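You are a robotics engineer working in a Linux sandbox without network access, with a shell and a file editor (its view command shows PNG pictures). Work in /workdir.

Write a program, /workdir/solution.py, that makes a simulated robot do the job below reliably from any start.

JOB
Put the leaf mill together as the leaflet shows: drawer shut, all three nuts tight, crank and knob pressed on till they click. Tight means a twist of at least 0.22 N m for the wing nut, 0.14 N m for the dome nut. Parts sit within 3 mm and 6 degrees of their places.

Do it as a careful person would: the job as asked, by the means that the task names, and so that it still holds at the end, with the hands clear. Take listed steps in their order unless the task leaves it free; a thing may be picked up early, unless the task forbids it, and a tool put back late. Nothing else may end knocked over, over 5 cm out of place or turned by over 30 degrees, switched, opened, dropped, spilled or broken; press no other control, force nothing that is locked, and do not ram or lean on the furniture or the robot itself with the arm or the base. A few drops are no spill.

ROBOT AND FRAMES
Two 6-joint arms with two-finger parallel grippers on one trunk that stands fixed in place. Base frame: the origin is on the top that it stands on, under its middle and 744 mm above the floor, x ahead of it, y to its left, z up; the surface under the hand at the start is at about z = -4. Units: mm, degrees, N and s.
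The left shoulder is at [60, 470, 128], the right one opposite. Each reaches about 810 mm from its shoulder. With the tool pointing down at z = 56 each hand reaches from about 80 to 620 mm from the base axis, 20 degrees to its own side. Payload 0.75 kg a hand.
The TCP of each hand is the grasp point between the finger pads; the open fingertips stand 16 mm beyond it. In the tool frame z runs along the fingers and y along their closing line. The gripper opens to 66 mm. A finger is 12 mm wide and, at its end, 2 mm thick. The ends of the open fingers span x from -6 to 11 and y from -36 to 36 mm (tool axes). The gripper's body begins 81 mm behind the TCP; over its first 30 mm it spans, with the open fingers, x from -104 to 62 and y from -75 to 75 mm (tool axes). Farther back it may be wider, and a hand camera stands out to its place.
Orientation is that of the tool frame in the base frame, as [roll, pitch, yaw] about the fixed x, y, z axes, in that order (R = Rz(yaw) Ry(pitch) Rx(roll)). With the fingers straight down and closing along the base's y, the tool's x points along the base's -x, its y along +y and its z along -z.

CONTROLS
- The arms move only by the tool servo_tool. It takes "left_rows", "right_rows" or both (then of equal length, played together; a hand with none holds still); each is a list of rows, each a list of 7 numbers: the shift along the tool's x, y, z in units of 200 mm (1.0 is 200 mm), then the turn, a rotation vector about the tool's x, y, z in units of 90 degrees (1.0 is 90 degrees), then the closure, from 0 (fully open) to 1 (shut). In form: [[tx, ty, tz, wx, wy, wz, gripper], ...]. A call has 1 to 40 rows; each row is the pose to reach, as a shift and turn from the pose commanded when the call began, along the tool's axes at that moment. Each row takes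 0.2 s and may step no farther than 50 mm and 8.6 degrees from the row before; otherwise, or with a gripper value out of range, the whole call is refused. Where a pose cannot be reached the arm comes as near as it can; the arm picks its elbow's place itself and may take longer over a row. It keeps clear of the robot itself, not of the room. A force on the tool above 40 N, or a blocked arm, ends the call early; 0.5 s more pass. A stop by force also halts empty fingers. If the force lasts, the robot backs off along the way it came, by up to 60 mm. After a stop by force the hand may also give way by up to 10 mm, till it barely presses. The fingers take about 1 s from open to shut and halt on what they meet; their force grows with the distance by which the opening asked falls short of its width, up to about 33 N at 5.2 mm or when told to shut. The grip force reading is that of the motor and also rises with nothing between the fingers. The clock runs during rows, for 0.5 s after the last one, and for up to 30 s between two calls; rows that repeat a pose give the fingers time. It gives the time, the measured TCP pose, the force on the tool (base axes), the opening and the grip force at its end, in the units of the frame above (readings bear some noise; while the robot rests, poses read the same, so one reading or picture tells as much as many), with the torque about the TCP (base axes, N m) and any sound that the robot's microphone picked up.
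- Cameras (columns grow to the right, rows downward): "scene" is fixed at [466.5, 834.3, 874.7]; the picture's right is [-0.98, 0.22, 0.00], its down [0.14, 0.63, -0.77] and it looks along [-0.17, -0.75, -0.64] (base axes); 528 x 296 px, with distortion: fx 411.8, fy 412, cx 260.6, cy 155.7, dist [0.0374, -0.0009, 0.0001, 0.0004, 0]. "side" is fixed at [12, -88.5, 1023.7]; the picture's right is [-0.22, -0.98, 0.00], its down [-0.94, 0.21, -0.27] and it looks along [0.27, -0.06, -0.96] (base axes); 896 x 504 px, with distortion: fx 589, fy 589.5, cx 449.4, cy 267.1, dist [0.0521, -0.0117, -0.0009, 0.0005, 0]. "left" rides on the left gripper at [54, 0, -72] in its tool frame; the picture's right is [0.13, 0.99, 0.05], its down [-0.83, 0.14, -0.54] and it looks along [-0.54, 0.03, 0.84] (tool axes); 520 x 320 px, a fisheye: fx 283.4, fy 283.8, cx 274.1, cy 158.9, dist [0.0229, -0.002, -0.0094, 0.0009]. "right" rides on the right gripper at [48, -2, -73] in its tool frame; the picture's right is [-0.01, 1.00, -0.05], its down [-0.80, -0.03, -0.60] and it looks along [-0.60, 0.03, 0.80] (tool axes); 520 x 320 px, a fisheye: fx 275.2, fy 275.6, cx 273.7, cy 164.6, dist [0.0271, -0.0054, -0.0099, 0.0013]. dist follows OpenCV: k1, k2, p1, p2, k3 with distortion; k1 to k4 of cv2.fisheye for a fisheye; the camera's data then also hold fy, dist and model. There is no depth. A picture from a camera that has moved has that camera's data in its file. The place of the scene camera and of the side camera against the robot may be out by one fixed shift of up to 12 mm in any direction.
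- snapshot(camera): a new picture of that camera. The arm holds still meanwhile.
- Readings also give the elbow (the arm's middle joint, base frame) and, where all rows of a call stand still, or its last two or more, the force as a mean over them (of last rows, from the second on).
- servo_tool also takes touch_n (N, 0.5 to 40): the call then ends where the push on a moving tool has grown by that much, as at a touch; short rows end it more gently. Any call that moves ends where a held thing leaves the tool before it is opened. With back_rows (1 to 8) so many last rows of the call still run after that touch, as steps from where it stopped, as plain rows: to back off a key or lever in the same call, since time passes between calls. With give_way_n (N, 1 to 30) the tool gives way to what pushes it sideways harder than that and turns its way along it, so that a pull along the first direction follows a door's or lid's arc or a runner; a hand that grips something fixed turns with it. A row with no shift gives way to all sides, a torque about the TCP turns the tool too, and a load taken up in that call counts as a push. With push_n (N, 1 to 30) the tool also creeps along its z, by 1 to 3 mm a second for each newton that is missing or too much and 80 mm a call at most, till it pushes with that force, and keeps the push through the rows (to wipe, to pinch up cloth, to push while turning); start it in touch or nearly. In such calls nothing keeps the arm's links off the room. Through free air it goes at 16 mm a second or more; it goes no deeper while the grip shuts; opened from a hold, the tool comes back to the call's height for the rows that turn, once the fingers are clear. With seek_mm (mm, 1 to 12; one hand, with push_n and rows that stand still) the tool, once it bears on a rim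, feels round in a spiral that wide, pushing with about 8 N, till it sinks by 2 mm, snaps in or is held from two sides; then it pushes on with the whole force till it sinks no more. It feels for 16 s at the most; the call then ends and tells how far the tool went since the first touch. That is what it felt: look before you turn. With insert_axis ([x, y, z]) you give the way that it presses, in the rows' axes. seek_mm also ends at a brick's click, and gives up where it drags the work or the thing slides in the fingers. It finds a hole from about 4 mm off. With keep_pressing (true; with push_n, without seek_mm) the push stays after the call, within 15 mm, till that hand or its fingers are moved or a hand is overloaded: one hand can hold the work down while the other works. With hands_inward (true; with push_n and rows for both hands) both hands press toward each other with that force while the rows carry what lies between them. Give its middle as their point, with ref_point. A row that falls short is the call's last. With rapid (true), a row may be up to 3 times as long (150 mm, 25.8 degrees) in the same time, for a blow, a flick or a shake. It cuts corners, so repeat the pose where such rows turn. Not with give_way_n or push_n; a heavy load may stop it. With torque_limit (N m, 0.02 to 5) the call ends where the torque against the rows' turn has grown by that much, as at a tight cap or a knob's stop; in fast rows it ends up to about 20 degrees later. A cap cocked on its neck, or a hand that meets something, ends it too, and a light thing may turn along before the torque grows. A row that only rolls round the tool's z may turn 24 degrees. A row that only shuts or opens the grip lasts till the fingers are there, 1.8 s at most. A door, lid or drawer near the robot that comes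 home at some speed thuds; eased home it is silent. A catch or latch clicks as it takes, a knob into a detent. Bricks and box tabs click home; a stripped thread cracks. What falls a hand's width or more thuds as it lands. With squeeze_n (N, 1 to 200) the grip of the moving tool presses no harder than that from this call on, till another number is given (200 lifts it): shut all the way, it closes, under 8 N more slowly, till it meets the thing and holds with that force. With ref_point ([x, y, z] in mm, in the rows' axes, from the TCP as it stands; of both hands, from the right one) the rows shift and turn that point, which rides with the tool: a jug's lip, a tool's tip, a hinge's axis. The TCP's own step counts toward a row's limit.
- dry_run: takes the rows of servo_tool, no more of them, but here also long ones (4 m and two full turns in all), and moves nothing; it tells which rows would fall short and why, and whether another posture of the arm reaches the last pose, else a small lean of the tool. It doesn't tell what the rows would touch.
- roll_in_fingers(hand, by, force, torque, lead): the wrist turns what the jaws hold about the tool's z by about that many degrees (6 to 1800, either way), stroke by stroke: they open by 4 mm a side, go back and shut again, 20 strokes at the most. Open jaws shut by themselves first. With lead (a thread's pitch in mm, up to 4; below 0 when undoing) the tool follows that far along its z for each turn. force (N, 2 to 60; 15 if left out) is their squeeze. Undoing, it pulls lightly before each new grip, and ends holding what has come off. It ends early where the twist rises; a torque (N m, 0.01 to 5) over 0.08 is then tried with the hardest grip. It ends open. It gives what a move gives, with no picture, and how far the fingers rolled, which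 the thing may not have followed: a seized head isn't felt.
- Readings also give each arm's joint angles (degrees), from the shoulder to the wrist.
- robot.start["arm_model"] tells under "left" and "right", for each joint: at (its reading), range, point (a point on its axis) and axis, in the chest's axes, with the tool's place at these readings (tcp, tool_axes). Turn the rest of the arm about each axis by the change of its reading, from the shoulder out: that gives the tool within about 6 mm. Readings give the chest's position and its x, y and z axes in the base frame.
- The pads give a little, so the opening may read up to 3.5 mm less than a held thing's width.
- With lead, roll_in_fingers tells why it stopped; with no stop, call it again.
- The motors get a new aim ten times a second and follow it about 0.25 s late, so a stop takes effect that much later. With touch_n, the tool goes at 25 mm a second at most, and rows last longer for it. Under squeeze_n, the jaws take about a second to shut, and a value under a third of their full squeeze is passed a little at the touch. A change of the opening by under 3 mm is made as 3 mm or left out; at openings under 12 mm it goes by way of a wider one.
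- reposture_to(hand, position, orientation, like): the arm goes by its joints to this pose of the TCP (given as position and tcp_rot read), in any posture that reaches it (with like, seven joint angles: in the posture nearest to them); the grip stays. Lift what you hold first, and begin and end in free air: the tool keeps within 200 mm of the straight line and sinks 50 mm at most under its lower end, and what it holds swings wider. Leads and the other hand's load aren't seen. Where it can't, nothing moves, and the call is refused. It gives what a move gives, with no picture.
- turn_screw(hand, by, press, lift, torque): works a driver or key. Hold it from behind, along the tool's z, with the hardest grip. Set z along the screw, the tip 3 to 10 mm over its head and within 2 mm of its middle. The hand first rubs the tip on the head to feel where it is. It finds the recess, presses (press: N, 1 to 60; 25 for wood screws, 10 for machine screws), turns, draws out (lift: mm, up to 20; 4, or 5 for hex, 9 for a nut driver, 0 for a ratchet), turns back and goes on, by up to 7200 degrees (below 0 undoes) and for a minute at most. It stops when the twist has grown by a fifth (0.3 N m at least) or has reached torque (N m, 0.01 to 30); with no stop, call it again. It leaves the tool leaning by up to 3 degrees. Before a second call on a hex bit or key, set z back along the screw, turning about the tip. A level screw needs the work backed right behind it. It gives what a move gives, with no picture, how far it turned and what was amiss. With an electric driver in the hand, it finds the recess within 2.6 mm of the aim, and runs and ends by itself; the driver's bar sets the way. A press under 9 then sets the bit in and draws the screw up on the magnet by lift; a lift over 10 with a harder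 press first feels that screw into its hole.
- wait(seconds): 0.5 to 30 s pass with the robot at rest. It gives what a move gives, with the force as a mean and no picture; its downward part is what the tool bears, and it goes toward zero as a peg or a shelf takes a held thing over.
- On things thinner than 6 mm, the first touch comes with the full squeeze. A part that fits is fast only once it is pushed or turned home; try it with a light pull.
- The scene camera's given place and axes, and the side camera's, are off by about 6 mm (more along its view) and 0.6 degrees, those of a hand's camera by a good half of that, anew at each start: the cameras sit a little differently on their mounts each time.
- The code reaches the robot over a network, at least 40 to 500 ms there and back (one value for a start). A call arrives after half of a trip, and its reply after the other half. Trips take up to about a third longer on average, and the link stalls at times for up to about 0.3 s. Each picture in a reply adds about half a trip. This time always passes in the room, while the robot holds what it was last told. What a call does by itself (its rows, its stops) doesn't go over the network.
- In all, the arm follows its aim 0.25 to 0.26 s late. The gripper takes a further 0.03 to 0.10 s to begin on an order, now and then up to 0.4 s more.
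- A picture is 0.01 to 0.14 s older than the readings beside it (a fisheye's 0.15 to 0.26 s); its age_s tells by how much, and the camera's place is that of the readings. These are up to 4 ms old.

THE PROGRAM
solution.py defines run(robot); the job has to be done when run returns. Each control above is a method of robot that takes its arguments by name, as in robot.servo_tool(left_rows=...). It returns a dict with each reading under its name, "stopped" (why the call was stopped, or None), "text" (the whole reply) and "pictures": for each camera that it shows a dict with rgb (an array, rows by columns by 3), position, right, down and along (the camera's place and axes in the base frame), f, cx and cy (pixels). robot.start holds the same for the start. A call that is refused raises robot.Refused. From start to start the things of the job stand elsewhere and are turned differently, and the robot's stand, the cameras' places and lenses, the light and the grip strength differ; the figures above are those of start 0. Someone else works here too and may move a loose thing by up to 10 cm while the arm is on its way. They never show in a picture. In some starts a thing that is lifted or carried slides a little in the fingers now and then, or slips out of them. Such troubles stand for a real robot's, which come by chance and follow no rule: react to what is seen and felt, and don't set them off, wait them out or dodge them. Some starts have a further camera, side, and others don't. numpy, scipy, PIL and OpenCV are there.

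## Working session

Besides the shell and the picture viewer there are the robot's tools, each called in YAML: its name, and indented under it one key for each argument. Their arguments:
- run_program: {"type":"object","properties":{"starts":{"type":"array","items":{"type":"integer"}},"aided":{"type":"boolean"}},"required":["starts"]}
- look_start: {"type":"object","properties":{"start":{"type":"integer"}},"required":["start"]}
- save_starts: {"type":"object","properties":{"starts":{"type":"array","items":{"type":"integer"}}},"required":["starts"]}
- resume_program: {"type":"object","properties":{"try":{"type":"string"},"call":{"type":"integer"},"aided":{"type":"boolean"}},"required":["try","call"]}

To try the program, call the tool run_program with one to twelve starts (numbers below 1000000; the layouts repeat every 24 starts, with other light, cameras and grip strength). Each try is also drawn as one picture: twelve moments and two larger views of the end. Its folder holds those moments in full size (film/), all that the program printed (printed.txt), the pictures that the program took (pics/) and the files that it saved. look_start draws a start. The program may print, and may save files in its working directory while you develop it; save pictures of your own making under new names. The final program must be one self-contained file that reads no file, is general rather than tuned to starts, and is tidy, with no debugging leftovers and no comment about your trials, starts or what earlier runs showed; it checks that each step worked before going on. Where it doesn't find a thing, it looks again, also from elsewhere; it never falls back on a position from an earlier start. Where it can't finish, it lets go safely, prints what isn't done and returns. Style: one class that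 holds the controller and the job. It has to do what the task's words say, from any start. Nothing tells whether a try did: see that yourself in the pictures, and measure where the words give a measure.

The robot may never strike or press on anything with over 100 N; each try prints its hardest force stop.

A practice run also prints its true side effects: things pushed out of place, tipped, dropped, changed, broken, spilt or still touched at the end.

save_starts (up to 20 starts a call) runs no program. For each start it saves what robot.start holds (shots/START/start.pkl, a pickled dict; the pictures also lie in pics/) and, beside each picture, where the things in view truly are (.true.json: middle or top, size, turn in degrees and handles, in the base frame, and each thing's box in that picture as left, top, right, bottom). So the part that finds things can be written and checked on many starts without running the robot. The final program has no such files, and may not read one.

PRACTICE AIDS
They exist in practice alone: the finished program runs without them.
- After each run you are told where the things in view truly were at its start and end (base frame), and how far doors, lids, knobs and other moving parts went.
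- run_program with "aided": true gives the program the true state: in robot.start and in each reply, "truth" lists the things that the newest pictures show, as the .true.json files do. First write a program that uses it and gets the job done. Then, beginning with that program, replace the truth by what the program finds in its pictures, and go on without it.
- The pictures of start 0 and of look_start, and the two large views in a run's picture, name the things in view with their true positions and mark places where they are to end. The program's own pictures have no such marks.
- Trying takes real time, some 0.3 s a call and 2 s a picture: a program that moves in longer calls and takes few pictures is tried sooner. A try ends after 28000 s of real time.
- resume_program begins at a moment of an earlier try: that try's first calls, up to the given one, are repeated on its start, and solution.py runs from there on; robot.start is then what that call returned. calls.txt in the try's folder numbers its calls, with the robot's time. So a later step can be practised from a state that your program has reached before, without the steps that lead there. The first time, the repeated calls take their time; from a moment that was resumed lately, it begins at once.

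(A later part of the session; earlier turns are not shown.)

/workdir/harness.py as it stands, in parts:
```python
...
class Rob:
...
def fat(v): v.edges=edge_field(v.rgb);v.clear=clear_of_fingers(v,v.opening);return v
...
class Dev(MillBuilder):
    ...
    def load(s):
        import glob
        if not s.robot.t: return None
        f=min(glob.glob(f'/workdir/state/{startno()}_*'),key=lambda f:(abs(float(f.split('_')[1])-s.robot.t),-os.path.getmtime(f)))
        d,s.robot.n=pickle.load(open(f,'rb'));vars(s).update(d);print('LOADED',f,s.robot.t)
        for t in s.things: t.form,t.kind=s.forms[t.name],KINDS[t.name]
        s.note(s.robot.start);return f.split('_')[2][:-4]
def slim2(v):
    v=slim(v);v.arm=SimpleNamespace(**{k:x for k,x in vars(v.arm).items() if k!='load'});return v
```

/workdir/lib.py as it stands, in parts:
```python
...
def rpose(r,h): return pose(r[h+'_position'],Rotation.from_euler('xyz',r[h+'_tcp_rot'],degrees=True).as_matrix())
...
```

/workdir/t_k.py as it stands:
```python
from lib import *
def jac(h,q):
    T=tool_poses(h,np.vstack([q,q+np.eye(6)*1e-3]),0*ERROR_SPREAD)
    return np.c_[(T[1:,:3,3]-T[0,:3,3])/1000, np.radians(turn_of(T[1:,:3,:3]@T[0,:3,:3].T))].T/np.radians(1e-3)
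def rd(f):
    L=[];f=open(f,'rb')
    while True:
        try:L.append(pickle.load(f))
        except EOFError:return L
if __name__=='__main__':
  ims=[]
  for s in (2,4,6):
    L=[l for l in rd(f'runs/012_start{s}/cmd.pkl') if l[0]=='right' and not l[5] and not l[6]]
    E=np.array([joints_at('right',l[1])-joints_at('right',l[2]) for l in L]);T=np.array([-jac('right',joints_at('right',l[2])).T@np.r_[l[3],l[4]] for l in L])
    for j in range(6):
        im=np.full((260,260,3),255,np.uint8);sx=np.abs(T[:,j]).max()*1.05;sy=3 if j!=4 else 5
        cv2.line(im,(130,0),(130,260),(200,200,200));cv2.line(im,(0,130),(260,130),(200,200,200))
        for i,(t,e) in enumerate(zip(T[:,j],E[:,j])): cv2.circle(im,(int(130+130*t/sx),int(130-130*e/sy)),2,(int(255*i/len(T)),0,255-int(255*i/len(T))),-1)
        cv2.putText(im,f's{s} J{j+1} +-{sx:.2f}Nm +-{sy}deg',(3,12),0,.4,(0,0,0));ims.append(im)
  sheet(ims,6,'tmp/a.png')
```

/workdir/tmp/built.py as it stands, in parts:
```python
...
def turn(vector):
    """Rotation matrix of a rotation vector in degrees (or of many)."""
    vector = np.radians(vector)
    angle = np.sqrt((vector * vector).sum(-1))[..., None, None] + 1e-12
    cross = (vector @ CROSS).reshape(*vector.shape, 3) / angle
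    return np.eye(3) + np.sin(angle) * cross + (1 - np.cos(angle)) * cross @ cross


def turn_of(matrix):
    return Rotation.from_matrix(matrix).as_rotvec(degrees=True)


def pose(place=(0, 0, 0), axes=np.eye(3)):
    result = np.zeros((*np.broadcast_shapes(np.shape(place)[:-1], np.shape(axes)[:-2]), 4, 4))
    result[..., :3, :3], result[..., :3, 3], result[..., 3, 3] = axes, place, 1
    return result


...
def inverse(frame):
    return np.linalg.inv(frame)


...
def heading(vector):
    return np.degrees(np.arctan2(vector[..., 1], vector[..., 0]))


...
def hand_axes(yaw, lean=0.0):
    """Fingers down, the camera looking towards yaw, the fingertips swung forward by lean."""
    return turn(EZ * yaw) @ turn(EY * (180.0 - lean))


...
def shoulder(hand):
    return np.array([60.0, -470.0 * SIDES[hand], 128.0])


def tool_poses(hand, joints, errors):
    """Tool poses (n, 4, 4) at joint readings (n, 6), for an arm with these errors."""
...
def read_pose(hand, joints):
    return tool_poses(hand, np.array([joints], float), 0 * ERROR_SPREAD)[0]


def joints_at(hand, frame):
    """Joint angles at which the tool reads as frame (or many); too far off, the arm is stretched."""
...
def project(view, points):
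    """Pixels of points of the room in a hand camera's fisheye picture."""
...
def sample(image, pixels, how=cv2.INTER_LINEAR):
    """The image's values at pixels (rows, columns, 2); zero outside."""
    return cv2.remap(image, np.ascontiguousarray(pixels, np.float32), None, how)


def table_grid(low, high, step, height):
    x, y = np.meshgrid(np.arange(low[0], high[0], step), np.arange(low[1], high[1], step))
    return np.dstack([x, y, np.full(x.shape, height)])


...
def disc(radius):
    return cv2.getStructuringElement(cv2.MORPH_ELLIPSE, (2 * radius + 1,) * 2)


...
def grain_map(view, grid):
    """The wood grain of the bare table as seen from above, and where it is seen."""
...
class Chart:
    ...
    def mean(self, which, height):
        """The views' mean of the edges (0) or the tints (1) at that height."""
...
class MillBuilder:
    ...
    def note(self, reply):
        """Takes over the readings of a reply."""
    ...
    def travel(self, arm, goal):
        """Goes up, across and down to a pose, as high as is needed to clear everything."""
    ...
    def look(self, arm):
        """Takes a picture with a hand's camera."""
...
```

resume_program:
  try: "012_start2"
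  call: 81
  aided: true

```text
start 2: the program ran to its end; ended at 586 s after 175 calls; force stops 11, the hardest at 57 N; side effects: none; picture: runs/017_start2/film.png
truly, at the start (base frame, mm): powder drawer middle [393.0, 71.0, 13.0], turned 99.0 degrees; foot bearing middle [126.0, -193.0, 2.0], turned -74.0 degrees; spindle middle [494.0, -383.0, 66.0], turned 95.0 degrees; cone burr middle [221.0, -213.0, 3.0], turned -117.0 degrees; ring burr middle [215.0, -473.0, 4.0], turned -78.0 degrees; spacer middle [332.0, 249.0, 4.0], turned -129.0 degrees; spacer middle [297.0, 210.0, 4.0], turned -69.0 degrees; clamp plate middle [436.0, -87.0, 5.0], turned 75.0 degrees; copper hopper middle [203.0, 70.0, 18.0], turned -80.0 degrees; bearing bar middle [378.0, -280.0, -2.0], turned -85.0 degrees; flanged bush middle [210.0, -345.0, -3.0], turned -81.0 degrees; nylon collar middle [281.0, 147.0, -4.0], turned -55.0 degrees; wing nut middle [316.0, -245.0, 0.0], turned -112.0 degrees; wing nut middle [374.0, 181.0, 0.0], turned -44.0 degrees; crank middle [448.0, -257.0, 6.0], turned -67.0 degrees; dome nut middle [265.0, -422.0, 0.0], turned -78.0 degrees
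truly, at the end (base frame, mm): powder drawer middle [393.0, 71.0, 13.0], turned 99.0 degrees; foot bearing middle [126.0, -193.0, 2.0], turned -74.0 degrees; spindle middle [494.0, -383.0, 66.0], turned 95.0 degrees; cone burr middle [221.0, -213.0, 3.0], turned -117.0 degrees; ring burr middle [215.0, -473.0, 4.0], turned -78.0 degrees; spacer middle [332.0, 249.0, 4.0], turned -129.0 degrees; spacer middle [297.0, 210.0, 4.0], turned -69.0 degrees; clamp plate middle [436.0, -87.0, 5.0], turned 75.0 degrees; copper hopper middle [203.0, 70.0, 18.0], turned -80.0 degrees; bearing bar middle [378.0, -280.0, -2.0], turned -85.0 degrees; flanged bush middle [210.0, -345.0, -3.0], turned -81.0 degrees; nylon collar middle [281.0, 147.0, -4.0], turned -55.0 degrees; wing nut middle [316.0, -245.0, 0.0], turned -112.0 degrees; wing nut middle [374.0, 181.0, 0.0], turned -44.0 degrees; crank middle [448.0, -257.0, 6.0], turned -67.0 degrees; dome nut middle [265.0, -422.0, 0.0], turned -78.0 degrees
```

```bash
cd /workdir && cat > t_k3.py <<'E'
from t_k import *
from scipy.optimize import least_squares
def wayof(q0,path):
    way=np.zeros(6);last=q0
    for j in path: way,last=np.clip(way+(j-last)/.08,-1,1),j
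    return way
def grav(q):
    q=np.radians(q);T=read_pose('right',np.degrees(q));r=np.array([np.cos(q[0]),np.sin(q[0]),0])
    h=T[:3,2]@r
    g3=np.sin(q[1]+q[2])+.25*h;g2=g3+1.3*np.sin(q[1]+.196)
    return g2,g3,h
if __name__=='__main__':
 for run in('016_start6','017_start2'):
    L=rd(f'runs/{run}/fol.pkl');n=[i for i,l in enumerate(L) if l[7]];print(run,n,[L[i][0] for i in n][:4])
    L=L[:min(n[0],120)]
    W=np.array([wayof(l[1],l[2]) for l in L]);Q=np.array([l[4] for l in L]);A=np.array([l[3] for l in L]);G=np.array([grav(q) for q in Q]);tags=np.array([l[0] for l in L])
    Q0=np.array([l[1] for l in L]);PE=np.array([l[2][-1] for l in L])
    ok=(abs(W)>.99)&(abs(Q-Q0)>.1)
    def res(x):
        e=joints_at('right',pose(x[:3]+[300,-250,200])@pose(axes=turn(x[3:6]))@pose([-300,250,-200])@A)-Q
        p=np.tile(x[6:12],(len(Q),1));p[:,1]+=x[12]*G[:,0];p[:,2]+=x[13]*G[:,1]
        e=e-W*p;e[:,1]-=x[14]*G[:,0];e[:,2]-=x[15]*G[:,1];e[:,4]-=x[16]*G[:,2];return e
    x=least_squares(lambda x:res(x)[ok],np.zeros(17),loss='soft_l1',f_scale=.1).x;print(x);r=res(x)
    for t in('travel','down','down2','side','fix'):
        k=tags==t;print(t,'model',np.array([r[k&ok[:,j],j].std() for j in range(6)]),'lag',np.array([(r*W)[k&ok[:,j],j].mean() for j in range(6)]),'old',(PE-Q)[k].std(0))
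E
python3 t_k3.py
```

```text
016_start6 [125, 126, 127, 128, 138, 139, 141, 154] ['press', 'press', 'press', 'press']
[ 1.38 -0.55  6.72 -0.1  -0.21  0.02  0.12  0.02  0.42  0.13  0.21  0.11  0.45 -0.05 -0.62 -0.45 -0.16]
travel model [0.17 0.24 0.41 0.17 0.31 0.22] lag [ 0.05  0.02  0.16 -0.05  0.08  0.07] old [0.19 0.56 0.52 0.26 0.32 0.52]
down model [0.16 0.17 0.19 0.16 0.18 0.21] lag [-0.07  0.   -0.03  0.01 -0.03 -0.02] old [0.15 0.32 0.35 0.13 0.3  0.35]
down2 model [0.09 0.14 0.25 0.17 0.24 0.19] lag [ 0.05 -0.02  0.02  0.04  0.03 -0.01] old [0.1  0.23 0.26 0.14 0.25 0.22]
side model [0.13 0.14 0.25 0.24 0.21 0.24] lag [ 0.   -0.05 -0.12  0.07 -0.06  0.07] old [0.17 0.26 0.26 0.16 0.2  0.26]
fix model [0.1  0.14 0.2  0.16 0.19 0.2 ] lag [-0.04  0.05 -0.    0.11 -0.05 -0.11] old [0.12 0.18 0.21 0.14 0.2  0.25]
017_start2 [125, 126, 127, 128, 129, 138, 139, 140, 151, 152, 154] ['press', 'press', 'press', 'press']
[-0.57 -0.44  7.41 -0.27 -0.28 -0.01  0.15  0.06  0.22  0.17  0.18  0.21  0.42  0.17 -0.6  -0.5  -0.24]
travel model [0.15 0.15 0.22 0.21 0.2  0.24] lag [-0.   -0.    0.02  0.01 -0.    0.02] old [0.18 0.54 0.39 0.26 0.27 0.55]
down model [0.15 0.15 0.24 0.2  0.24 0.21] lag [-0.02 -0.01  0.08  0.06  0.08  0.08] old [0.13 0.44 0.4  0.17 0.32 0.38]
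down2 model [0.12 0.16 0.18 0.12 0.19 0.16] lag [-0.06  0.03 -0.03  0.01 -0.01 -0.02] old [0.11 0.25 0.2  0.14 0.24 0.2 ]
side model [0.12 0.11 0.16 0.22 0.15 0.19] lag [ 0.06  0.02  0.02 -0.18  0.02 -0.01] old [0.14 0.24 0.17 0.19 0.17 0.26]
fix model [0.05 0.1  0.15 0.13 0.16 0.2 ] lag [-0.01 -0.05 -0.05  0.05 -0.05 -0.14] old [0.1  0.2  0.12 0.1  0.14 0.22]
```

```bash
cd /workdir && cat >> t_k3.py <<'E'
    k=(abs(W)>.99).all(1);print(k.sum());print(np.corrcoef(r[k].T))
    C=np.array([jac('right',q*[0,1,1,1,1,1])@np.radians(e) for q,e in zip(Q,r)])*[1000,1000,1000,57.3,57.3,57.3]
    print('cart (radial,tang,z)',C[k].std(0),'autocorr',[(C[1:,j]*C[:-1,j]).mean().round(2)/C[:,j].var().round(2) for j in range(6)])
    C=np.array([jac('right',q*[0,1,1,1,1,1])@np.radians(e) for q,e in zip(Q,PE-Q)])*[1000,1000,1000,57.3,57.3]
    for t in('travel','down','down2','side','fix'): print(t,C[tags==t].std(0))
E
python3 t_k3.py | grep -v model; python3 - <<'E'
import sys;sys.path.insert(0,'/workdir')
from lib import *
L=pickle.load(open('/workdir/runs/014_start6/L.pkl','rb'))
for k in L:
    if k[0]!='w':continue
    P=np.array([l[0] for l in L[k]]);D=inverse(P[0])@P;X=np.c_[D[:,:3,3],turn_of(D[:,:3,:3])]
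    print(k,sum('measured' in l[4] for l in L[k]),'diffsd',np.diff(X,axis=0).std(0)/2**.5)
E
```

```text
016_start6 [125, 126, 127, 128, 138, 139, 141, 154] ['press', 'press', 'press', 'press']
[ 1.38 -0.55  6.72 -0.1  -0.21  0.02  0.12  0.02  0.42  0.13  0.21  0.11  0.45 -0.05 -0.62 -0.45 -0.16]
46
[[ 1.   -0.04 -0.11 -0.4   0.26  0.73]
 [-0.04  1.   -0.67 -0.01  0.48 -0.12]
 [-0.11 -0.67  1.   -0.   -0.88 -0.2 ]
 [-0.4  -0.01 -0.    1.   -0.16 -0.35]
 [ 0.26  0.48 -0.88 -0.16  1.    0.3 ]
 [ 0.73 -0.12 -0.2  -0.35  0.3   1.  ]]
cart (radial,tang,z) [0.74 0.82 1.35 0.17 0.18 0.16] autocorr [np.float64(0.5714285714285715), np.float64(0.26), np.float64(0.14124293785310735), np.float64(0.6666666666666667), np.float64(0.33333333333333337), np.float64(0.5)]
w0.1 0 diffsd [0.07 0.06 0.13 0.03 0.03 0.13]
w0.3 0 diffsd [0.29 0.15 0.19 0.04 0.05 0.23]
w0.6 0 diffsd [0.21 0.09 0.   0.03 0.08 0.22]
w1.2 0 diffsd [0.24 0.06 0.   0.01 0.08 0.2 ]
w.1z 0 diffsd [0.18 0.21 0.12 0.08 0.04 0.09]Traceback (most recent call last):
  File "/workdir/t_k3.py", line 29, in <module>
    C=np.array([jac('right',q*[0,1,1,1,1,1])@np.radians(e) for q,e in zip(Q,PE-Q)])*[1000,1000,1000,57.3,57.3]
      ~~~~~~~~~~~~~~~~~~~~~~~~~~~~~~~~~~~~~~~~~~~~~~~~~~~~~~~~~~~~~~~~~~~~~~~~~~~~~^~~~~~~~~~~~~~~~~~~~~~~~~~~
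ValueError: operands could not be broadcast together with shapes (120,6) (5,) 
```

```bash
cd /workdir && python3 - <<'E'
from lib import *
L=pickle.load(open('runs/015_start6/L.pkl','rb'))
for k in ('y0.3','y0.95','w0.09','B'):
    Q=np.array([joints_at('right',l[0]) for l in L[k]]);print(k,Q[0])
    for j in range(6): print('  J%d'%(j+1),' '.join('%5.2f'%x for x in Q[:,j]-Q[0,j]))
E
```

```text
y0.3 [ 54.22   2.75 100.83  -0.27  77.46  54.08]
  J1  0.00  0.00  0.15  0.15  0.15  0.17  0.17  0.17  0.17  0.17  0.36  0.36  0.46  0.46  0.46  0.49
  J2  0.00  0.00  0.02  0.03  0.03  0.08  0.08  0.08  0.13  0.13  0.13  0.13  0.27  0.27  0.27  0.43
  J3  0.00  0.00 -0.06 -0.15 -0.15 -0.37 -0.37 -0.37 -0.56 -0.56 -0.54 -0.54 -0.65 -0.65 -0.65 -0.81
  J4  0.00  0.00  0.00  0.00  0.00 -0.02 -0.02 -0.02 -0.04 -0.04 -0.04 -0.04 -0.04 -0.04 -0.04 -0.04
  J5  0.00  0.00  0.05  0.13  0.13  0.16  0.16  0.16  0.15  0.15  0.13  0.13  0.11  0.11  0.11  0.11
  J6  0.00  0.00  0.15  0.15  0.15  0.18  0.18  0.18  0.18  0.18  0.37  0.37  0.47  0.47  0.47  0.50
y0.95 [55.56  4.79 98.33 -0.3  78.01 55.42]
  J1  0.00  0.01 -0.00 -0.00  0.27  0.27  0.38  0.40  0.49  0.46  0.64  0.63  0.84  0.78  0.78  0.94
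  J2  0.00 -0.06 -0.02 -0.02  0.03  0.15  0.39  0.43  0.70  0.73  0.88  0.99  1.20  1.42  1.42  1.56
  J3  0.00 -0.04 -0.33 -0.33 -0.46 -0.67 -0.92 -1.06 -1.36 -1.40 -1.73 -1.82 -2.07 -2.22 -2.22 -2.46
  J4  0.00 -0.03  0.01  0.01  0.01  0.01  0.01 -0.02 -0.01  0.01 -0.01  0.02 -0.07  0.02  0.02 -0.07
  J5  0.00 -0.04 -0.01 -0.01  0.07  0.16  0.17  0.14  0.16  0.31  0.36  0.47  0.46  0.45  0.45  0.49
  J6  0.00  0.01 -0.00 -0.00  0.27  0.27  0.38  0.40  0.49  0.46  0.64  0.63  0.86  0.77  0.77  0.95
w0.09 [56.73  6.57 95.8  -0.31 78.49 63.8 ]
  J1  0.00  0.00 -0.03 -0.03 -0.03 -0.04 -0.05 -0.05 -0.05 -0.02 -0.02 -0.02 -0.02 -0.02 -0.05 -0.05
  J2  0.00  0.00  0.05  0.05  0.05  0.06  0.05  0.05  0.05  0.03  0.03  0.03  0.03  0.03  0.03  0.03
  J3  0.00  0.00 -0.05 -0.05 -0.05 -0.06 -0.04 -0.04 -0.04 -0.02 -0.02 -0.02 -0.02 -0.02 -0.01 -0.01
  J4  0.00  0.00  0.19  0.19  0.19  0.19  0.19  0.19  0.19  0.11  0.11  0.11  0.11  0.11  0.12  0.12
  J5  0.00  0.00  0.09  0.09  0.09  0.09  0.08  0.08  0.08  0.04  0.04  0.04  0.04  0.04  0.04  0.04
  J6  0.00  0.00  0.13  0.13  0.13  0.32  0.51  0.51  0.51  0.86  0.86  0.86  0.86  1.05  1.53  1.53
B [55.86  4.06 98.32 -0.26 78.16 64.51]
  J1  0.00 -0.06 -0.17 -0.13 -0.28 -0.26 -0.15 -0.16 -0.09 -0.09 -0.12 -0.07 -0.10 -0.10 -0.10 -0.09 -0.19 -0.19 -0.17 -0.12
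  J2  0.00 -0.03 -0.00  0.00  0.00  0.08  0.03 -0.05  0.02  0.01 -0.01  0.02  0.03  0.01  0.04 -0.03 -0.02 -0.02 -0.02  0.05
  J3  0.00  0.11  0.45  0.04  0.31  0.06  0.20  0.26  0.05  0.02  0.44  0.29  0.22 -0.05 -0.14  0.18 -0.04  0.14  0.11 -0.18
  J4  0.00  0.05  0.05  0.05  0.04  0.05  0.00  0.05  0.05  0.05  0.05  0.00  0.05  0.05  0.05  0.05  0.05  0.05  0.05  0.05
  J5  0.00  0.05 -0.10  0.09 -0.18  0.22 -0.01 -0.08  0.06  0.10 -0.08 -0.09  0.11  0.17  0.24 -0.01  0.19  0.01  0.05  0.26
  J6  0.00 -0.07 -0.19 -0.14 -0.29 -0.27 -0.15 -0.17 -0.10 -0.10 -0.13 -0.07 -0.11 -0.11 -0.11 -0.10 -0.20 -0.20 -0.18 -0.13
```

```bash
cd /workdir && python3 - <<'E'
from lib import *
import re
L=pickle.load(open('runs/015_start6/L.pkl','rb'))
A=[]
for k in L:
    Q=np.array([joints_at('right',l[0]) for l in L[k]]);R=np.array([eval(re.search(r'right_joint angles: (.*)',l[4]).group(1)) for l in L[k]])[:,[0,1,3,4,5,6]]
    A.append(Q-R)
    if k in('y0.3','y0.95','B'):
        for j in (0,2,5): print(k,'  J%d'%(j+1),' '.join('%5.1f'%x for x in R[:,j]-R[0,j]))
print(np.vstack(A).std(0),np.vstack(A).mean(0))
E
```

```text
y0.3   J1   0.0   0.0   0.2   0.2   0.2   0.2   0.2   0.2   0.2   0.2   0.3   0.3   0.5   0.5   0.5   0.5
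y0.3   J3   0.0   0.0   0.0   0.0   0.0  -0.2  -0.2  -0.2  -0.4  -0.4  -0.4  -0.4  -0.6  -0.6  -0.6  -0.7
y0.3   J6   0.0   0.0   0.2   0.2   0.2   0.2   0.2   0.2   0.2   0.2   0.4   0.4   0.5   0.5   0.5   0.5
y0.95   J1   0.0   0.0   0.0   0.0   0.2   0.2   0.3   0.3   0.5   0.5   0.6   0.6   0.7   0.8   0.8   0.8
y0.95   J3   0.0  -0.2  -0.4  -0.4  -0.5  -0.7  -0.9  -1.2  -1.5  -1.5  -1.8  -1.8  -2.1  -2.3  -2.3  -2.6
y0.95   J6   0.0   0.0   0.0   0.0   0.3   0.3   0.4   0.4   0.5   0.5   0.6   0.6   0.8   0.8   0.8   0.9
B   J1   0.0   0.0  -0.1  -0.1  -0.2  -0.2  -0.1  -0.1  -0.1   0.0   0.0   0.0   0.0   0.0   0.0   0.0  -0.1  -0.1  -0.1  -0.1
B   J3   0.0   0.1   0.5   0.1   0.3   0.2   0.2   0.2   0.1   0.0   0.4   0.3   0.2   0.0  -0.1   0.2   0.0   0.1   0.1  -0.1
B   J6   0.0   0.0  -0.1  -0.1  -0.2  -0.2  -0.1  -0.1  -0.1   0.0   0.0   0.0   0.0   0.0   0.0   0.0  -0.1  -0.1  -0.1  -0.1
[0.03 0.04 0.05 0.03 0.05 0.05] [ 0.01 -0.01  0.02 -0.02 -0.03  0.06]
```

```bash
cd /workdir && python3 - <<'E'
from lib import *
L=pickle.load(open('runs/015_start6/L.pkl','rb'))
for k in ('y0.05','y0.1','y0.2','y0.3','y0.45','y0.95'):
    P=np.array([l[0][:3,3] for l in L[k]]);D=np.diff(P,axis=0)
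    print(k,' '.join('%d:(%.1f,%.1f,%.1f)'%(i,*d) for i,d in enumerate(D) if abs(d).max()>.15))
for k in 'ABD':
    P=np.array([l[0][:3,3] for l in L[k]]);print(k,' '.join('(%.1f,%.1f,%.1f)'%tuple(d) for d in P-[267,-164,156]))
print([l[2] for l in L['y0.3']])
E
```

```text
y0.05 3:(0.6,0.7,0.8) 14:(0.4,0.8,0.7)
y0.1 3:(0.3,0.4,0.5) 7:(0.8,0.9,0.9)
y0.2 0:(0.3,0.4,0.5) 4:(-0.4,0.9,0.7) 5:(0.2,0.6,0.5) 10:(0.2,0.4,-0.3) 13:(-0.8,0.5,0.0)
y0.3 1:(-0.7,0.7,0.2) 2:(0.1,0.1,0.4) 4:(0.5,0.8,0.8) 7:(0.6,0.7,0.6) 9:(-1.0,0.7,-0.1) 11:(-0.1,0.9,-0.3) 14:(0.3,0.8,-0.2)
y0.45 3:(-0.5,1.1,0.6) 4:(0.5,0.4,0.8) 5:(-0.7,1.1,-0.6) 6:(0.3,0.3,-0.2) 8:(0.0,1.4,0.8) 9:(0.5,0.8,-0.3) 13:(-0.9,0.6,0.0)
y0.95 0:(0.2,0.2,0.6) 1:(0.7,1.1,1.2) 3:(-1.3,1.3,0.3) 4:(0.4,0.6,0.3) 5:(0.1,1.4,-0.3) 6:(0.4,0.7,0.5) 7:(0.3,1.5,-0.3) 8:(-0.1,-0.3,0.0) 9:(-0.1,1.8,0.7) 10:(0.0,0.1,-0.3) 11:(-0.2,1.7,-0.1) 12:(0.6,0.6,-0.7) 14:(-0.1,1.3,0.3)
A (2.0,0.1,1.1) (2.1,0.2,0.9) (2.8,0.2,1.3) (2.5,0.1,1.7) (2.5,0.1,1.9) (2.4,-0.4,0.7) (2.2,0.0,0.5) (2.2,0.1,1.8) (1.9,-0.4,1.7) (1.9,-0.3,0.5) (2.4,0.5,2.2) (2.0,0.2,1.4) (2.5,0.9,2.4) (2.0,0.0,1.8) (2.7,1.2,4.0) (3.2,1.0,4.0) (2.8,0.4,3.4) (2.8,0.4,2.6) (3.1,0.8,3.3) (2.4,1.1,2.7)
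B (2.4,1.2,3.0) (2.2,0.5,2.6) (2.2,-0.8,0.7) (2.7,0.4,2.8) (3.3,-0.4,1.4) (3.1,-0.5,2.2) (2.7,-0.1,1.8) (2.6,-0.1,2.0) (2.5,0.6,2.6) (2.5,0.6,2.8) (1.9,-0.6,0.8) (2.2,0.1,1.4) (2.0,-0.2,1.7) (2.6,0.6,3.2) (2.7,0.8,3.5) (2.3,0.3,2.3) (3.0,0.2,3.3) (2.9,0.0,2.4) (2.8,0.1,2.6) (2.9,0.8,3.6)
D (2.3,-0.4,1.4) (2.1,0.0,2.1) (1.9,0.3,2.1) (1.6,0.1,1.0) (2.6,0.2,1.6) (2.6,0.4,2.3) (2.1,0.0,1.6) (2.3,0.2,2.5) (2.2,0.2,1.6) (2.3,0.2,2.0) (2.5,0.3,2.5) (2.3,0.8,3.1) (2.1,0.5,2.1) (2.6,0.6,3.1) (2.1,0.0,1.5) (2.1,0.1,2.1) (2.5,0.6,2.5) (2.0,0.3,1.7) (2.2,0.2,2.0) (2.3,0.5,2.9)
[58.6, 59.6, 60.5, 61.5, 62.5, 63.5, 64.5, 65.5, 66.5, 67.5, 68.5, 69.5, 70.5, 71.4, 72.4, 73.4]
```

```bash
cd /workdir && cat > solution.py <<'E'
import sys; sys.path.insert(0,'/workdir')
from harness import *
def run(robot):
    sys.stdout=open('log.txt','w',buffering=1)
    m=Dev(Rob(robot));tag=m.load();a=m.right;a.closure=1;L={}
    def go(tag,rows,**o):
        rows=[list(np.r_[r,np.zeros(6-len(r))]/[200,200,200,90,90,90])+[1] for r in rows]
        r=m.note(robot.servo_tool(right_rows=rows,**o))
        if tag:L.setdefault(tag,[]).append(slim2(m.look(a)))
    m.travel(a,pose((130,-130,75),hand_axes(30)))
    go('',[[0,5,0]]*2)
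    for i in range(14): go('y',[[0,.3,0]]*3)
    for i in range(12): go('',[[0,0,-10],[0,0,-20],[0,0,-20]]);go('B',[[0,0,10],[0,0,17],[0,0,20],[0,0,20],[0,0,20]])
    go('',[[0,0,0,0,0,3]]*2)
    for i in range(14): go('w',[[0,0,0,0,0,.3]]*3)
    pickle.dump((L,m.table),open('L.pkl','wb'))
E
```

```text
(no output)
```

resume_program:
  try: "012_start6"
  call: 81
  aided: true

```text
start 6: the program ran to its end; ended at 269 s after 96 calls; force stops 0; side effects: none; picture: runs/018_start6/film.png
truly, at the start (base frame, mm): powder drawer middle [218.0, 38.0, 17.0], turned -134.0 degrees; foot bearing middle [271.0, -301.0, 7.0], turned -112.0 degrees; spindle middle [571.0, -329.0, 71.0], turned 43.0 degrees; cone burr middle [191.0, -238.0, 7.0], turned -101.0 degrees; ring burr middle [201.0, -398.0, 8.0], turned -66.0 degrees; spacer middle [292.0, 237.0, 8.0], turned -78.0 degrees; spacer middle [336.0, 258.0, 8.0], turned -96.0 degrees; clamp plate middle [453.0, -82.0, 12.0], turned -79.0 degrees; copper hopper middle [444.0, 153.0, 23.0], turned -71.0 degrees; bearing bar middle [387.0, -287.0, 3.0], turned -85.0 degrees; flanged bush middle [233.0, -146.0, 2.0], turned -63.0 degrees; nylon collar middle [267.0, -244.0, 1.0], turned -65.0 degrees; wing nut middle [180.0, 144.0, 5.0], turned -58.0 degrees; wing nut middle [330.0, 143.0, 5.0], turned -97.0 degrees; crank middle [476.0, -271.0, 10.0], turned -103.0 degrees; dome nut middle [283.0, -414.0, 5.0], turned -98.0 degrees
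truly, at the end (base frame, mm): powder drawer middle [218.0, 38.0, 17.0], turned -134.0 degrees; foot bearing middle [271.0, -301.0, 7.0], turned -112.0 degrees; spindle middle [571.0, -329.0, 71.0], turned 43.0 degrees; cone burr middle [191.0, -238.0, 7.0], turned -101.0 degrees; ring burr middle [201.0, -398.0, 8.0], turned -66.0 degrees; spacer middle [292.0, 237.0, 8.0], turned -78.0 degrees; spacer middle [336.0, 258.0, 8.0], turned -96.0 degrees; clamp plate middle [453.0, -82.0, 12.0], turned -79.0 degrees; copper hopper middle [444.0, 153.0, 23.0], turned -71.0 degrees; bearing bar middle [387.0, -287.0, 3.0], turned -85.0 degrees; flanged bush middle [233.0, -146.0, 2.0], turned -63.0 degrees; nylon collar middle [267.0, -244.0, 1.0], turned -65.0 degrees; wing nut middle [180.0, 144.0, 5.0], turned -58.0 degrees; wing nut middle [330.0, 143.0, 5.0], turned -97.0 degrees; crank middle [476.0, -271.0, 10.0], turned -103.0 degrees; dome nut middle [283.0, -414.0, 5.0], turned -98.0 degrees
```

```bash
cd /workdir && python3 - <<'E'
from harness import *
L,z=pickle.load(open('runs/018_start6/L.pkl','rb'))
for k,V in L.items():
    V=[fat(v) for v in V];c=V[0].pose[:3,3];g=table_grid(c-150,c+150,.7,z)
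    def gm(v):
        px=project(v,g);im=sample(np.log(v.rgb.astype(np.float32).mean(2)+10),px,cv2.INTER_CUBIC);return cv2.GaussianBlur(im,(0,0),1.2)-cv2.GaussianBlur(im,(0,0),5)
    ref=gm(V[0]);mask=cv2.erode(grain_map(V[0],g)[1],disc(22))>0;T0=tool_poses('right',V[0].joints[None],V[0].arm.errors)[0];M=inverse(T0)@V[0].pose;out=[]
    for v in V:
        T=tool_poses('right',v.joints[None],v.arm.errors)[0];x=np.zeros(6)
        def f(x): v.pose=T@pose(x[:3],turn(x[3:]))@M;return (gm(v)-ref)[mask]
        for it in range(4):
            r=f(x);J=np.array([(f(x+d)-f(x-d))/(2*d.sum()) for d in np.diag([.3,.3,.3,.1,.1,.1])]).T;x=x-np.linalg.lstsq(J,r,rcond=None)[0]
        D=inverse(T0)@T;E=D@pose(x[:3],turn(x[3:]));out.append(np.r_[D[:3,3],turn_of(D[:3,:3]),E[:3,3],turn_of(E[:3,:3])])
    out=np.array(out);print(k,mask.sum(),'sd(read-true)',(out[:,:6]-out[:,6:]).std(0))
    for j in {'y':[0,1,2],'B':[0,1,2],'w':[5]}[k]:
        print(' read',' '.join('%5.2f'%x for x in out[:,j]));print(' true',' '.join('%5.2f'%x for x in out[:,6+j]))
E
```

```text
y 29479 sd(read-true) [0.25 0.13 0.07 0.04 0.17 0.03]
 read  0.00  0.00 -0.50 -0.53 -0.48 -0.68 -0.46 -0.78 -0.78 -1.26 -1.26 -0.94 -0.81 -0.81
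 true  0.00 -0.03 -0.22 -0.97 -0.59 -0.84 -0.23 -1.40 -1.20 -1.48 -1.56 -0.79 -0.90 -0.89
 read  0.00  0.00  1.10  1.99  1.92  3.29  3.53  3.69  3.69  4.33  4.33  4.40  4.59  4.59
 true  0.00 -0.01  0.78  1.65  1.79  2.90  3.03  3.41  3.35  3.97  4.07  4.11  4.36  4.35
 read -0.00 -0.00  0.19 -0.24  0.17 -0.36 -0.36 -0.16 -0.16 -0.69 -0.69 -0.78 -0.78 -0.78
 true -0.00  0.06  0.38 -0.22  0.31 -0.32 -0.36 -0.12 -0.18 -0.57 -0.61 -0.64 -0.59 -0.60
B 30296 sd(read-true) [0.21 0.17 0.07 0.06 0.11 0.03]
 read -0.00  0.03  0.69  0.83  0.45  0.11  0.30  0.40  0.00  0.10  0.34  0.66
 true -0.00  0.07  0.15  0.67  0.13 -0.14  0.30  0.20 -0.26  0.35  0.45  0.39
 read  0.00  0.13 -0.18  0.01  0.02  0.64  0.29  0.11  0.00 -0.17  0.42  0.03
 true  0.00 -0.06  0.01 -0.23  0.15  0.53  0.13  0.33 -0.05 -0.29  0.15  0.27
 read  0.00 -0.60 -0.11  1.20 -0.41 -0.21 -0.21 -0.21  0.20  0.00 -0.21 -1.72
 true  0.00 -0.48 -0.01  1.08 -0.35 -0.10 -0.03 -0.15  0.23 -0.01 -0.23 -1.63
w 30857 sd(read-true) [0.44 0.11 0.1  0.04 0.26 0.03]
 read  0.00  0.10  0.20  0.90  0.90  1.40  1.50  1.70  2.30  2.40  3.30  3.29  3.79  4.30
 true  0.00  0.14  0.24  0.87  0.86  1.45  1.54  1.71  2.33  2.36  3.26  3.30  3.80  4.28
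```

```bash
cd /workdir && cat > solution.py <<'E'
import sys; sys.path.insert(0,'/workdir')
from harness import *
def run(robot):
    L={}
    def go(tag,rows,**o):
        rows=[list(np.r_[r,np.zeros(6-len(r))]/[200,200,200,90,90,90])+[0] for r in rows]
        r=robot.servo_tool(right_rows=rows,**o);L.setdefault(tag,[]).append((rpose(r,'right'),r['right_ft_force'],r['time_s'],r['stopped'],r['text']))
    go('init',[[-10*i,-5.5*i,4*i] for i in range(1,9)])
    for ax,ds in((1,(.5,1,2,4,12)),(5,(.25,.5,1,4)),(3,(.25,.5,1,4)),(4,(.5,3))):
        for d in ds:
            for i in range(20): go(f'{ax} {d}',[np.eye(6)[ax]*d*(-1)**i]*3)
    for i in range(20): go('1 12 eased',[np.eye(6)[1]*d*(-1)**i for d in(5,9,11,11.6,11.9,12,12)])
    for i in range(20): go('1 12 long',[np.eye(6)[1]*12*(-1)**i]*12)
    for i in range(20): go('1 12 rapid',[np.eye(6)[1]*12*(-1)**i]*3,rapid=True)
    pickle.dump(L,open('L.pkl','wb'))
E
```

```text
(no output)
```

run_program:
  starts: [6]
  aided: true

```text
start 6: the program ran to its end; ended at 483 s after 361 calls; force stops 0; side effects: none; picture: runs/019_start6/film.png
truly, at the start (base frame, mm): powder drawer middle [218.0, 38.0, 17.0], turned -134.0 degrees; foot bearing middle [271.0, -301.0, 7.0], turned -112.0 degrees; spindle middle [571.0, -329.0, 71.0], turned 43.0 degrees; cone burr middle [191.0, -238.0, 7.0], turned -101.0 degrees; ring burr middle [201.0, -398.0, 8.0], turned -66.0 degrees; spacer middle [292.0, 237.0, 8.0], turned -78.0 degrees; spacer middle [336.0, 258.0, 8.0], turned -96.0 degrees; clamp plate middle [453.0, -82.0, 12.0], turned -79.0 degrees; copper hopper middle [444.0, 153.0, 23.0], turned -71.0 degrees; bearing bar middle [387.0, -287.0, 3.0], turned -85.0 degrees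; flanged bush middle [233.0, -146.0, 2.0], turned -63.0 degrees; nylon collar middle [267.0, -244.0, 1.0], turned -65.0 degrees; wing nut middle [180.0, 144.0, 5.0], turned -58.0 degrees; wing nut middle [330.0, 143.0, 5.0], turned -97.0 degrees; crank middle [476.0, -271.0, 10.0], turned -103.0 degrees; dome nut middle [283.0, -414.0, 5.0], turned -98.0 degrees
truly, at the end (base frame, mm): powder drawer middle [218.0, 38.0, 17.0], turned -134.0 degrees; foot bearing middle [271.0, -301.0, 7.0], turned -112.0 degrees; spindle middle [571.0, -329.0, 71.0], turned 43.0 degrees; cone burr middle [191.0, -238.0, 7.0], turned -101.0 degrees; ring burr middle [201.0, -398.0, 8.0], turned -66.0 degrees; spacer middle [292.0, 237.0, 8.0], turned -78.0 degrees; spacer middle [336.0, 258.0, 8.0], turned -96.0 degrees; clamp plate middle [453.0, -82.0, 12.0], turned -79.0 degrees; copper hopper middle [444.0, 153.0, 23.0], turned -71.0 degrees; bearing bar middle [387.0, -287.0, 3.0], turned -85.0 degrees; flanged bush middle [233.0, -146.0, 2.0], turned -63.0 degrees; nylon collar middle [267.0, -244.0, 1.0], turned -65.0 degrees; wing nut middle [180.0, 144.0, 5.0], turned -58.0 degrees; wing nut middle [330.0, 143.0, 5.0], turned -97.0 degrees; crank middle [476.0, -271.0, 10.0], turned -103.0 degrees; dome nut middle [283.0, -414.0, 5.0], turned -98.0 degrees
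```

```bash
cd /workdir && python3 - <<'E'
from lib import *
L=pickle.load(open('runs/019_start6/L.pkl','rb'))
for k in list(L)[1:]:
    P=np.array([l[0] for l in L[k]]);D=inverse(P[1])@P;X=np.c_[D[:,:3,3],turn_of(D[:,:3,:3])];ax=int(k[0]);d=float(k.split()[1])
    amp=(X[2::2].mean(0)-X[1::2].mean(0));R=X.copy();R[::2]-=amp
    print(k,'deficit %.2f'%(d-amp[ax]),'sd',R[1:].std(0),'|',' '.join('%.1f'%x for x in X[:14,ax]))
E
```

```text
1 0.5 deficit 0.47 sd [0.34 0.17 0.25 0.   0.04 0.  ] | -0.3 0.0 0.2 0.2 0.2 0.2 0.3 0.3 0.3 0.3 0.3 0.3 0.3 0.1
1 1 deficit 1.02 sd [0.24 0.06 0.44 0.   0.05 0.  ] | -0.1 0.0 -0.1 0.0 -0.1 0.0 0.0 0.0 0.1 0.1 0.1 0.1 0.1 0.1
1 2 deficit 1.92 sd [0.03 0.17 0.02 0.   0.   0.  ] | 0.0 0.0 0.8 0.8 0.8 0.8 0.8 0.8 0.8 0.8 0.8 0.8 0.8 0.8
1 4 deficit 2.37 sd [0.2  0.57 0.22 0.   0.04 0.03] | 1.5 0.0 0.9 -0.7 0.9 -0.7 1.5 0.4 2.3 0.3 2.0 0.8 1.8 -0.3
1 12 deficit 2.93 sd [0.35 1.06 0.72 0.05 0.15 0.03] | 8.8 0.0 8.8 0.3 9.3 -0.4 7.9 -2.1 7.0 -1.5 7.7 -0.5 10.0 0.4
5 0.25 deficit 0.25 sd [0.07 0.49 0.17 0.   0.   0.  ] | -0.0 -0.0 -0.0 -0.0 -0.0 -0.0 -0.0 -0.0 -0.0 -0.0 -0.0 -0.0 -0.0 -0.0
5 0.5 deficit 0.44 sd [0.   0.   0.02 0.   0.   0.08] | 0.1 0.0 0.3 -0.1 0.2 0.2 0.2 0.2 0.2 0.2 0.2 0.2 0.2 0.2
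5 1 deficit 0.50 sd [0.05 0.22 0.13 0.   0.04 0.17] | 0.5 0.0 0.6 0.1 0.8 0.4 0.5 0.1 0.9 0.4 0.6 0.2 0.9 0.5
5 4 deficit 0.46 sd [0.18 0.24 0.21 0.03 0.04 0.11] | 3.6 -0.0 3.3 -0.1 3.7 -0.2 3.4 -0.0 3.4 -0.0 3.5 -0.1 3.5 -0.1
3 0.25 deficit 0.25 sd [0.03 0.12 0.02 0.   0.   0.03] | 0.0 0.0 0.0 0.0 0.0 0.0 0.0 0.0 0.0 0.0 0.0 0.0 0.0 0.0
3 0.5 deficit 0.48 sd [0.16 0.26 0.07 0.04 0.05 0.  ] | 0.2 0.0 0.2 0.0 0.0 0.0 0.0 0.0 0.0 0.0 0.0 0.0 0.0 0.0
3 1 deficit 0.47 sd [0.26 0.48 0.09 0.1  0.06 0.08] | 0.5 0.0 0.7 0.2 0.6 0.1 0.5 -0.1 0.6 0.0 0.7 0.1 0.6 0.0
3 4 deficit 0.62 sd [0.3  0.45 0.66 0.1  0.07 0.04] | 3.8 0.0 3.3 0.2 3.5 0.1 3.5 0.0 3.6 0.2 3.5 0.3 3.6 0.2
4 0.5 deficit 0.40 sd [0.54 0.16 0.52 0.04 0.16 0.  ] | 0.2 -0.0 -0.0 -0.2 -0.0 -0.1 0.1 -0.0 0.3 0.2 0.3 0.1 0.1 -0.2
4 3 deficit 1.03 sd [0.29 0.39 0.6  0.12 0.1  0.05] | 2.3 -0.0 2.2 -0.1 2.0 0.2 2.0 0.3 2.0 0.1 2.1 0.0 2.1 0.3
1 12 eased deficit 2.81 sd [0.38 0.57 0.81 0.04 0.14 0.  ] | 8.7 0.0 9.0 -0.5 8.7 -0.3 9.2 0.5 10.9 0.6 8.9 -0.1 9.5 -0.2
1 12 long deficit 2.45 sd [0.46 0.86 0.78 0.05 0.11 0.04] | 9.4 0.0 11.2 2.0 10.6 1.3 8.9 -0.3 8.9 0.2 10.6 0.4 9.9 0.7
1 12 rapid deficit 2.30 sd [0.62 0.42 1.32 0.06 0.2  0.04] | 9.5 -0.0 9.4 0.1 10.0 0.6 9.8 0.1 8.9 -0.8 9.5 0.2 9.6 -0.3
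```

```bash
cd /workdir && cat > t_k4.py <<'E'
from t_k3 import *
def coords(q,V):
    T=tool_poses('right',q,0*ERROR_SPREAD);p=T[:,:3,3]-shoulder('right');az=heading(p);z=T[:,:3,2]
    r=np.c_[np.cos(np.radians(az)),np.sin(np.radians(az)),0*az];t=np.cross(EZ,r)
    yaw=heading(T[:,:3,1]@turn(EZ*130));roll=np.degrees(np.arcsin((z*t).sum(1)));pit=np.degrees(np.arctan2((z*r).sum(1),-z[:,2]))
    if V==1:return q
    if V==2:return np.c_[q[:,:5],yaw]
    if V==3:return np.c_[az,q[:,1:3],roll,q[:,4],yaw]
    if V==4:return np.c_[az,q[:,1:3],roll,pit,yaw]
    if V==5:return np.c_[az,np.hypot(p[:,0],p[:,1])/7,p[:,2]/7,roll,pit,yaw]
    if V==6:return np.c_[p/7,roll,pit,yaw]
for run in('016_start6','017_start2'):
  L=rd(f'runs/{run}/fol.pkl')[:120]
  Q=np.array([l[4] for l in L]);Q0=np.array([l[1] for l in L]);A=np.array([l[3] for l in L]);G=np.array([grav(q) for q in Q]);QA=joints_at('right',A)
  N=30;S=np.zeros((120,N,6))
  for i,l in enumerate(L):
    s=np.array([l[2][k]+wayof(l[1],l[2][:k+1])*JOINT_PLAY for k in range(len(l[2]))]);s=s-s[-1]+QA[i];S[i]=np.vstack([np.tile(s[0],(N,1)),s])[-N:]
  JJ=np.array([jac('right',q*[0,1,1,1,1,1]) for q in Q])*np.array([1000,1000,1000,57.3,57.3,57.3])[:,None]*np.pi/180
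  for V in range(1,7):
    c,c0=coords(Q,V),coords(Q0,V);cs=coords(S.reshape(-1,6),V).reshape(120,N,6);cs-=cs[:,-1:]
    B=JJ@np.linalg.inv(np.stack([(coords(Q+d,V)-c)/1e-3 for d in np.eye(6)*1e-3],-1))
    def res(x):
        ca=coords(joints_at('right',pose(x[:3]+[300,-250,200])@pose(axes=turn(x[3:6]))@pose([-300,250,-200])@A),V)
        p=np.tile(x[6:12],(120,1));p[:,1]+=x[12]*G[:,0];p[:,2]+=x[13]*G[:,0];p=abs(p)
        ca[:,1]-=x[14]*G[:,0];ca[:,2]-=x[15]*G[:,1]+x[17]*G[:,0];ca[:,4]-=x[16]*G[:,2]+x[18]*G[:,0]
        h=c0.copy()
        for k in range(N): h=np.clip(h,ca+cs[:,k]-p,ca+cs[:,k]+p)
        return np.einsum('nij,nj->ni',B,h-c)
    x=least_squares(lambda x:(res(x)*[1,1,.6,4,4,4]).ravel(),np.r_[0,0,7,0,0,0,[.15]*6,.3,0,-.5,-.4,0,0,0],loss='soft_l1').x
    print(V,res(x).std(0),x[6:])
E
python3 t_k4.py
```

```text
1 [0.58 0.67 0.97 0.15 0.14 0.16] [ 0.13  0.1   0.37  0.14  0.2   0.13  0.39 -0.01 -0.59 -0.38  0.07 -0.02  0.  ]
2 [0.59 0.67 0.98 0.15 0.14 0.17] [ 0.13  0.09  0.37  0.14  0.21  0.    0.4  -0.01 -0.6  -0.4   0.18 -0.02  0.03]
3 [0.6  0.61 0.99 0.14 0.14 0.17] [ 0.13  0.05  0.35  0.11  0.21  0.    0.43  0.01 -0.63 -0.39  0.11 -0.08  0.03]
4 [1.15 0.63 1.36 0.13 0.5  0.17] [ 0.13  0.06  0.5   0.13  0.24  0.01  0.26 -0.19 -0.65 -0.38  0.11  0.04  0.76]
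5 [1.5  0.65 2.72 0.13 0.5  0.17] [ 0.14  0.17 -0.02  0.14  0.15  0.02 -0.03 -0.29 -0.07  2.24  0.23  1.12  0.78]
6 [1.39 0.82 2.72 0.13 0.5  0.17] [ 0.1   0.13  0.04  0.13  0.14  0.02  0.01  0.28 -0.07  2.13  0.29  1.13  0.77]
1 [0.49 0.54 0.59 0.13 0.15 0.15] [ 0.15  0.1   0.43  0.16  0.18  0.18  0.38 -0.04 -0.59 -0.38 -0.19 -0.04  0.02]
2 [0.49 0.54 0.58 0.13 0.15 0.2 ] [ 0.16  0.12  0.46  0.15  0.17  0.    0.37 -0.07 -0.61 -0.43 -0.17 -0.    0.02]
3 [0.51 0.56 0.62 0.14 0.16 0.2 ] [ 0.14  0.07  0.41 -0.11  0.16 -0.    0.39 -0.04 -0.62 -0.45 -0.1  -0.12  0.07]
4 [1.25 0.59 1.13 0.12 0.52 0.2 ] [ 0.14 -0.01  0.45 -0.12  0.28  0.    0.34 -0.09 -0.66 -0.28  0.15  0.03  0.83]
5 [1.39 0.59 2.93 0.12 0.52 0.2 ] [ 0.14  0.19  0.13  0.11  0.3  -0.   -0.04  0.17 -0.06 -0.37 -0.07  1.18  0.8 ]
6 [1.38 0.88 2.92 0.12 0.52 0.2 ] [ 0.1   0.03  0.25  0.12  0.3   0.    0.1   0.09 -0.01 -0.14 -0.11  1.19  0.8 ]
```

```bash
cd /workdir && cat > t_k5.py <<'E'
from t_k3 import *
def lag(q,w):
    g=grav(q);return w*[.14,.1+.39*g[0],.38,.15,.19,.15]+[0,-.59*g[0],-.42*g[1],0,0,0]
for run in('016_start6','017_start2'):
  L=rd(f'runs/{run}/fol.pkl')[120:];ok=0
  for l in L:
    w=wayof(l[1],l[2]);q=l[4]
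    if l[0]=='down': E=read_pose('right',q+lag(q,w))@inverse(l[3]);ok=1;print()
    if l[7]: ok=0
    if ok and l[0]=='press':
        e=joints_at('right',E@l[3])-q-lag(q,0*w);t=-jac('right',q).T@np.r_[l[5],l[6]]
        print('F',l[5],'e',e,'tau',t)
E
python3 t_k5.py
```

```text
F [-3.6 -4.8 17.2] e [-0.06  1.05  0.77  0.14 -0.85 -0.22] tau [ 0.08  6.73  2.55 -0.01 -1.54 -0.02]
F [-4.4 -7.  21.9] e [-0.06  1.81  0.65  0.29 -0.88 -0.06] tau [ 0.3   8.45  3.01  0.22 -2.13  0.07]
F [ -7.3 -10.6  33.1] e [ 0.01  2.5   0.83  0.09 -1.36 -0.17] tau [ 0.34 12.79  4.49  0.12 -3.21  0.01]

F [-2.6 -5.9 13.6] e [ 0.05  1.46  0.55  0.02 -0.52 -0.17] tau [ 0.33  6.19  2.38 -0.19 -0.64  0.02]
F [ -6.4 -13.2  20.7] e [ 0.22  1.92  0.84  0.05 -1.14 -0.55] tau [ 0.61  9.19  2.14 -0.21 -1.84 -0.06]
F [-10.4 -21.3  28.8] e [ 0.3   2.61  0.88  0.15 -1.49 -0.92] tau [ 0.97 12.64  1.99 -0.12 -3.08 -0.07]

F [ 1.7  6.9 11.4] e [-0.8   1.28  0.44 -0.12 -0.03  0.02] tau [-1.42  4.8   4.52 -0.51  0.63  0.11]
F [ 0.6  3.1 15.6] e [-0.86  1.56  0.77 -0.11 -0.48 -0.12] tau [-0.72  6.55  4.63 -0.39 -0.06  0.06]
F [-1.   2.2 26.1] e [-0.91  2.32  0.82 -0.07 -0.73  0.4 ] tau [-1.19 10.47  6.4  -0.27 -1.06  0.12]
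F [-5.7 -4.3 36.1] e [-0.93  2.85  1.21  0.04 -1.53  0.45] tau [-1.15 14.26  6.49 -0.23 -2.96  0.17]
F [-3.  -6.6 35.3] e [ 0.37  2.98  1.    0.29 -1.56  1.44] tau [ 0.34 13.92  6.29  0.19 -2.92  0.22]
F [-7.  -2.  32.1] e [-1.96  2.76  1.35 -0.25 -1.46 -0.51] tau [-2.01 12.78  5.89 -0.64 -2.51  0.02]

F [-4.5 -2.4 14.6] e [-0.2   1.    0.35 -0.49 -0.39 -0.14] tau [-0.79  5.28  2.2  -0.34 -1.14 -0.03]
F [-5.2 -5.  20.6] e [-0.21  1.6   0.53 -0.35 -0.88 -0.09] tau [-0.43  7.37  2.87 -0.15 -1.76  0.02]
F [-10.  -11.4  34. ] e [-0.22  2.1   1.08 -0.32 -1.93 -0.15] tau [-0.32 12.03  3.66 -0.12 -3.54 -0.04]

F [-3.4 -8.5 14.2] e [ 0.18  1.13  0.79  0.48 -0.89 -0.52] tau [ 0.59  5.94  1.58  0.   -0.97 -0.01]
F [ -5.4 -12.9  20. ] e [ 0.25  1.71  0.89  0.5  -1.28 -0.69] tau [ 0.83  8.3   1.86 -0.06 -1.55 -0.07]
F [ -9.8 -18.6  28.4] e [ 0.47  2.41  0.95 -0.02 -1.73 -0.6 ] tau [ 0.36 11.75  2.22 -0.25 -2.49 -0.08]

F [0.3 4.9 9. ] e [-0.53  1.1   0.63 -0.26  0.02  0.18] tau [-1.27  3.53  3.3  -0.37  0.34  0.11]
F [-1.1  3.2 14.2] e [-0.59  1.39  1.03 -0.15 -0.6   0.08] tau [-1.25  5.46  3.89 -0.51 -0.23  0.06]
F [-3.9  0.2 28. ] e [-0.6   1.95  1.42 -0.05 -1.41  0.02] tau [-1.45 10.44  5.8  -0.48 -1.6   0.07]
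```

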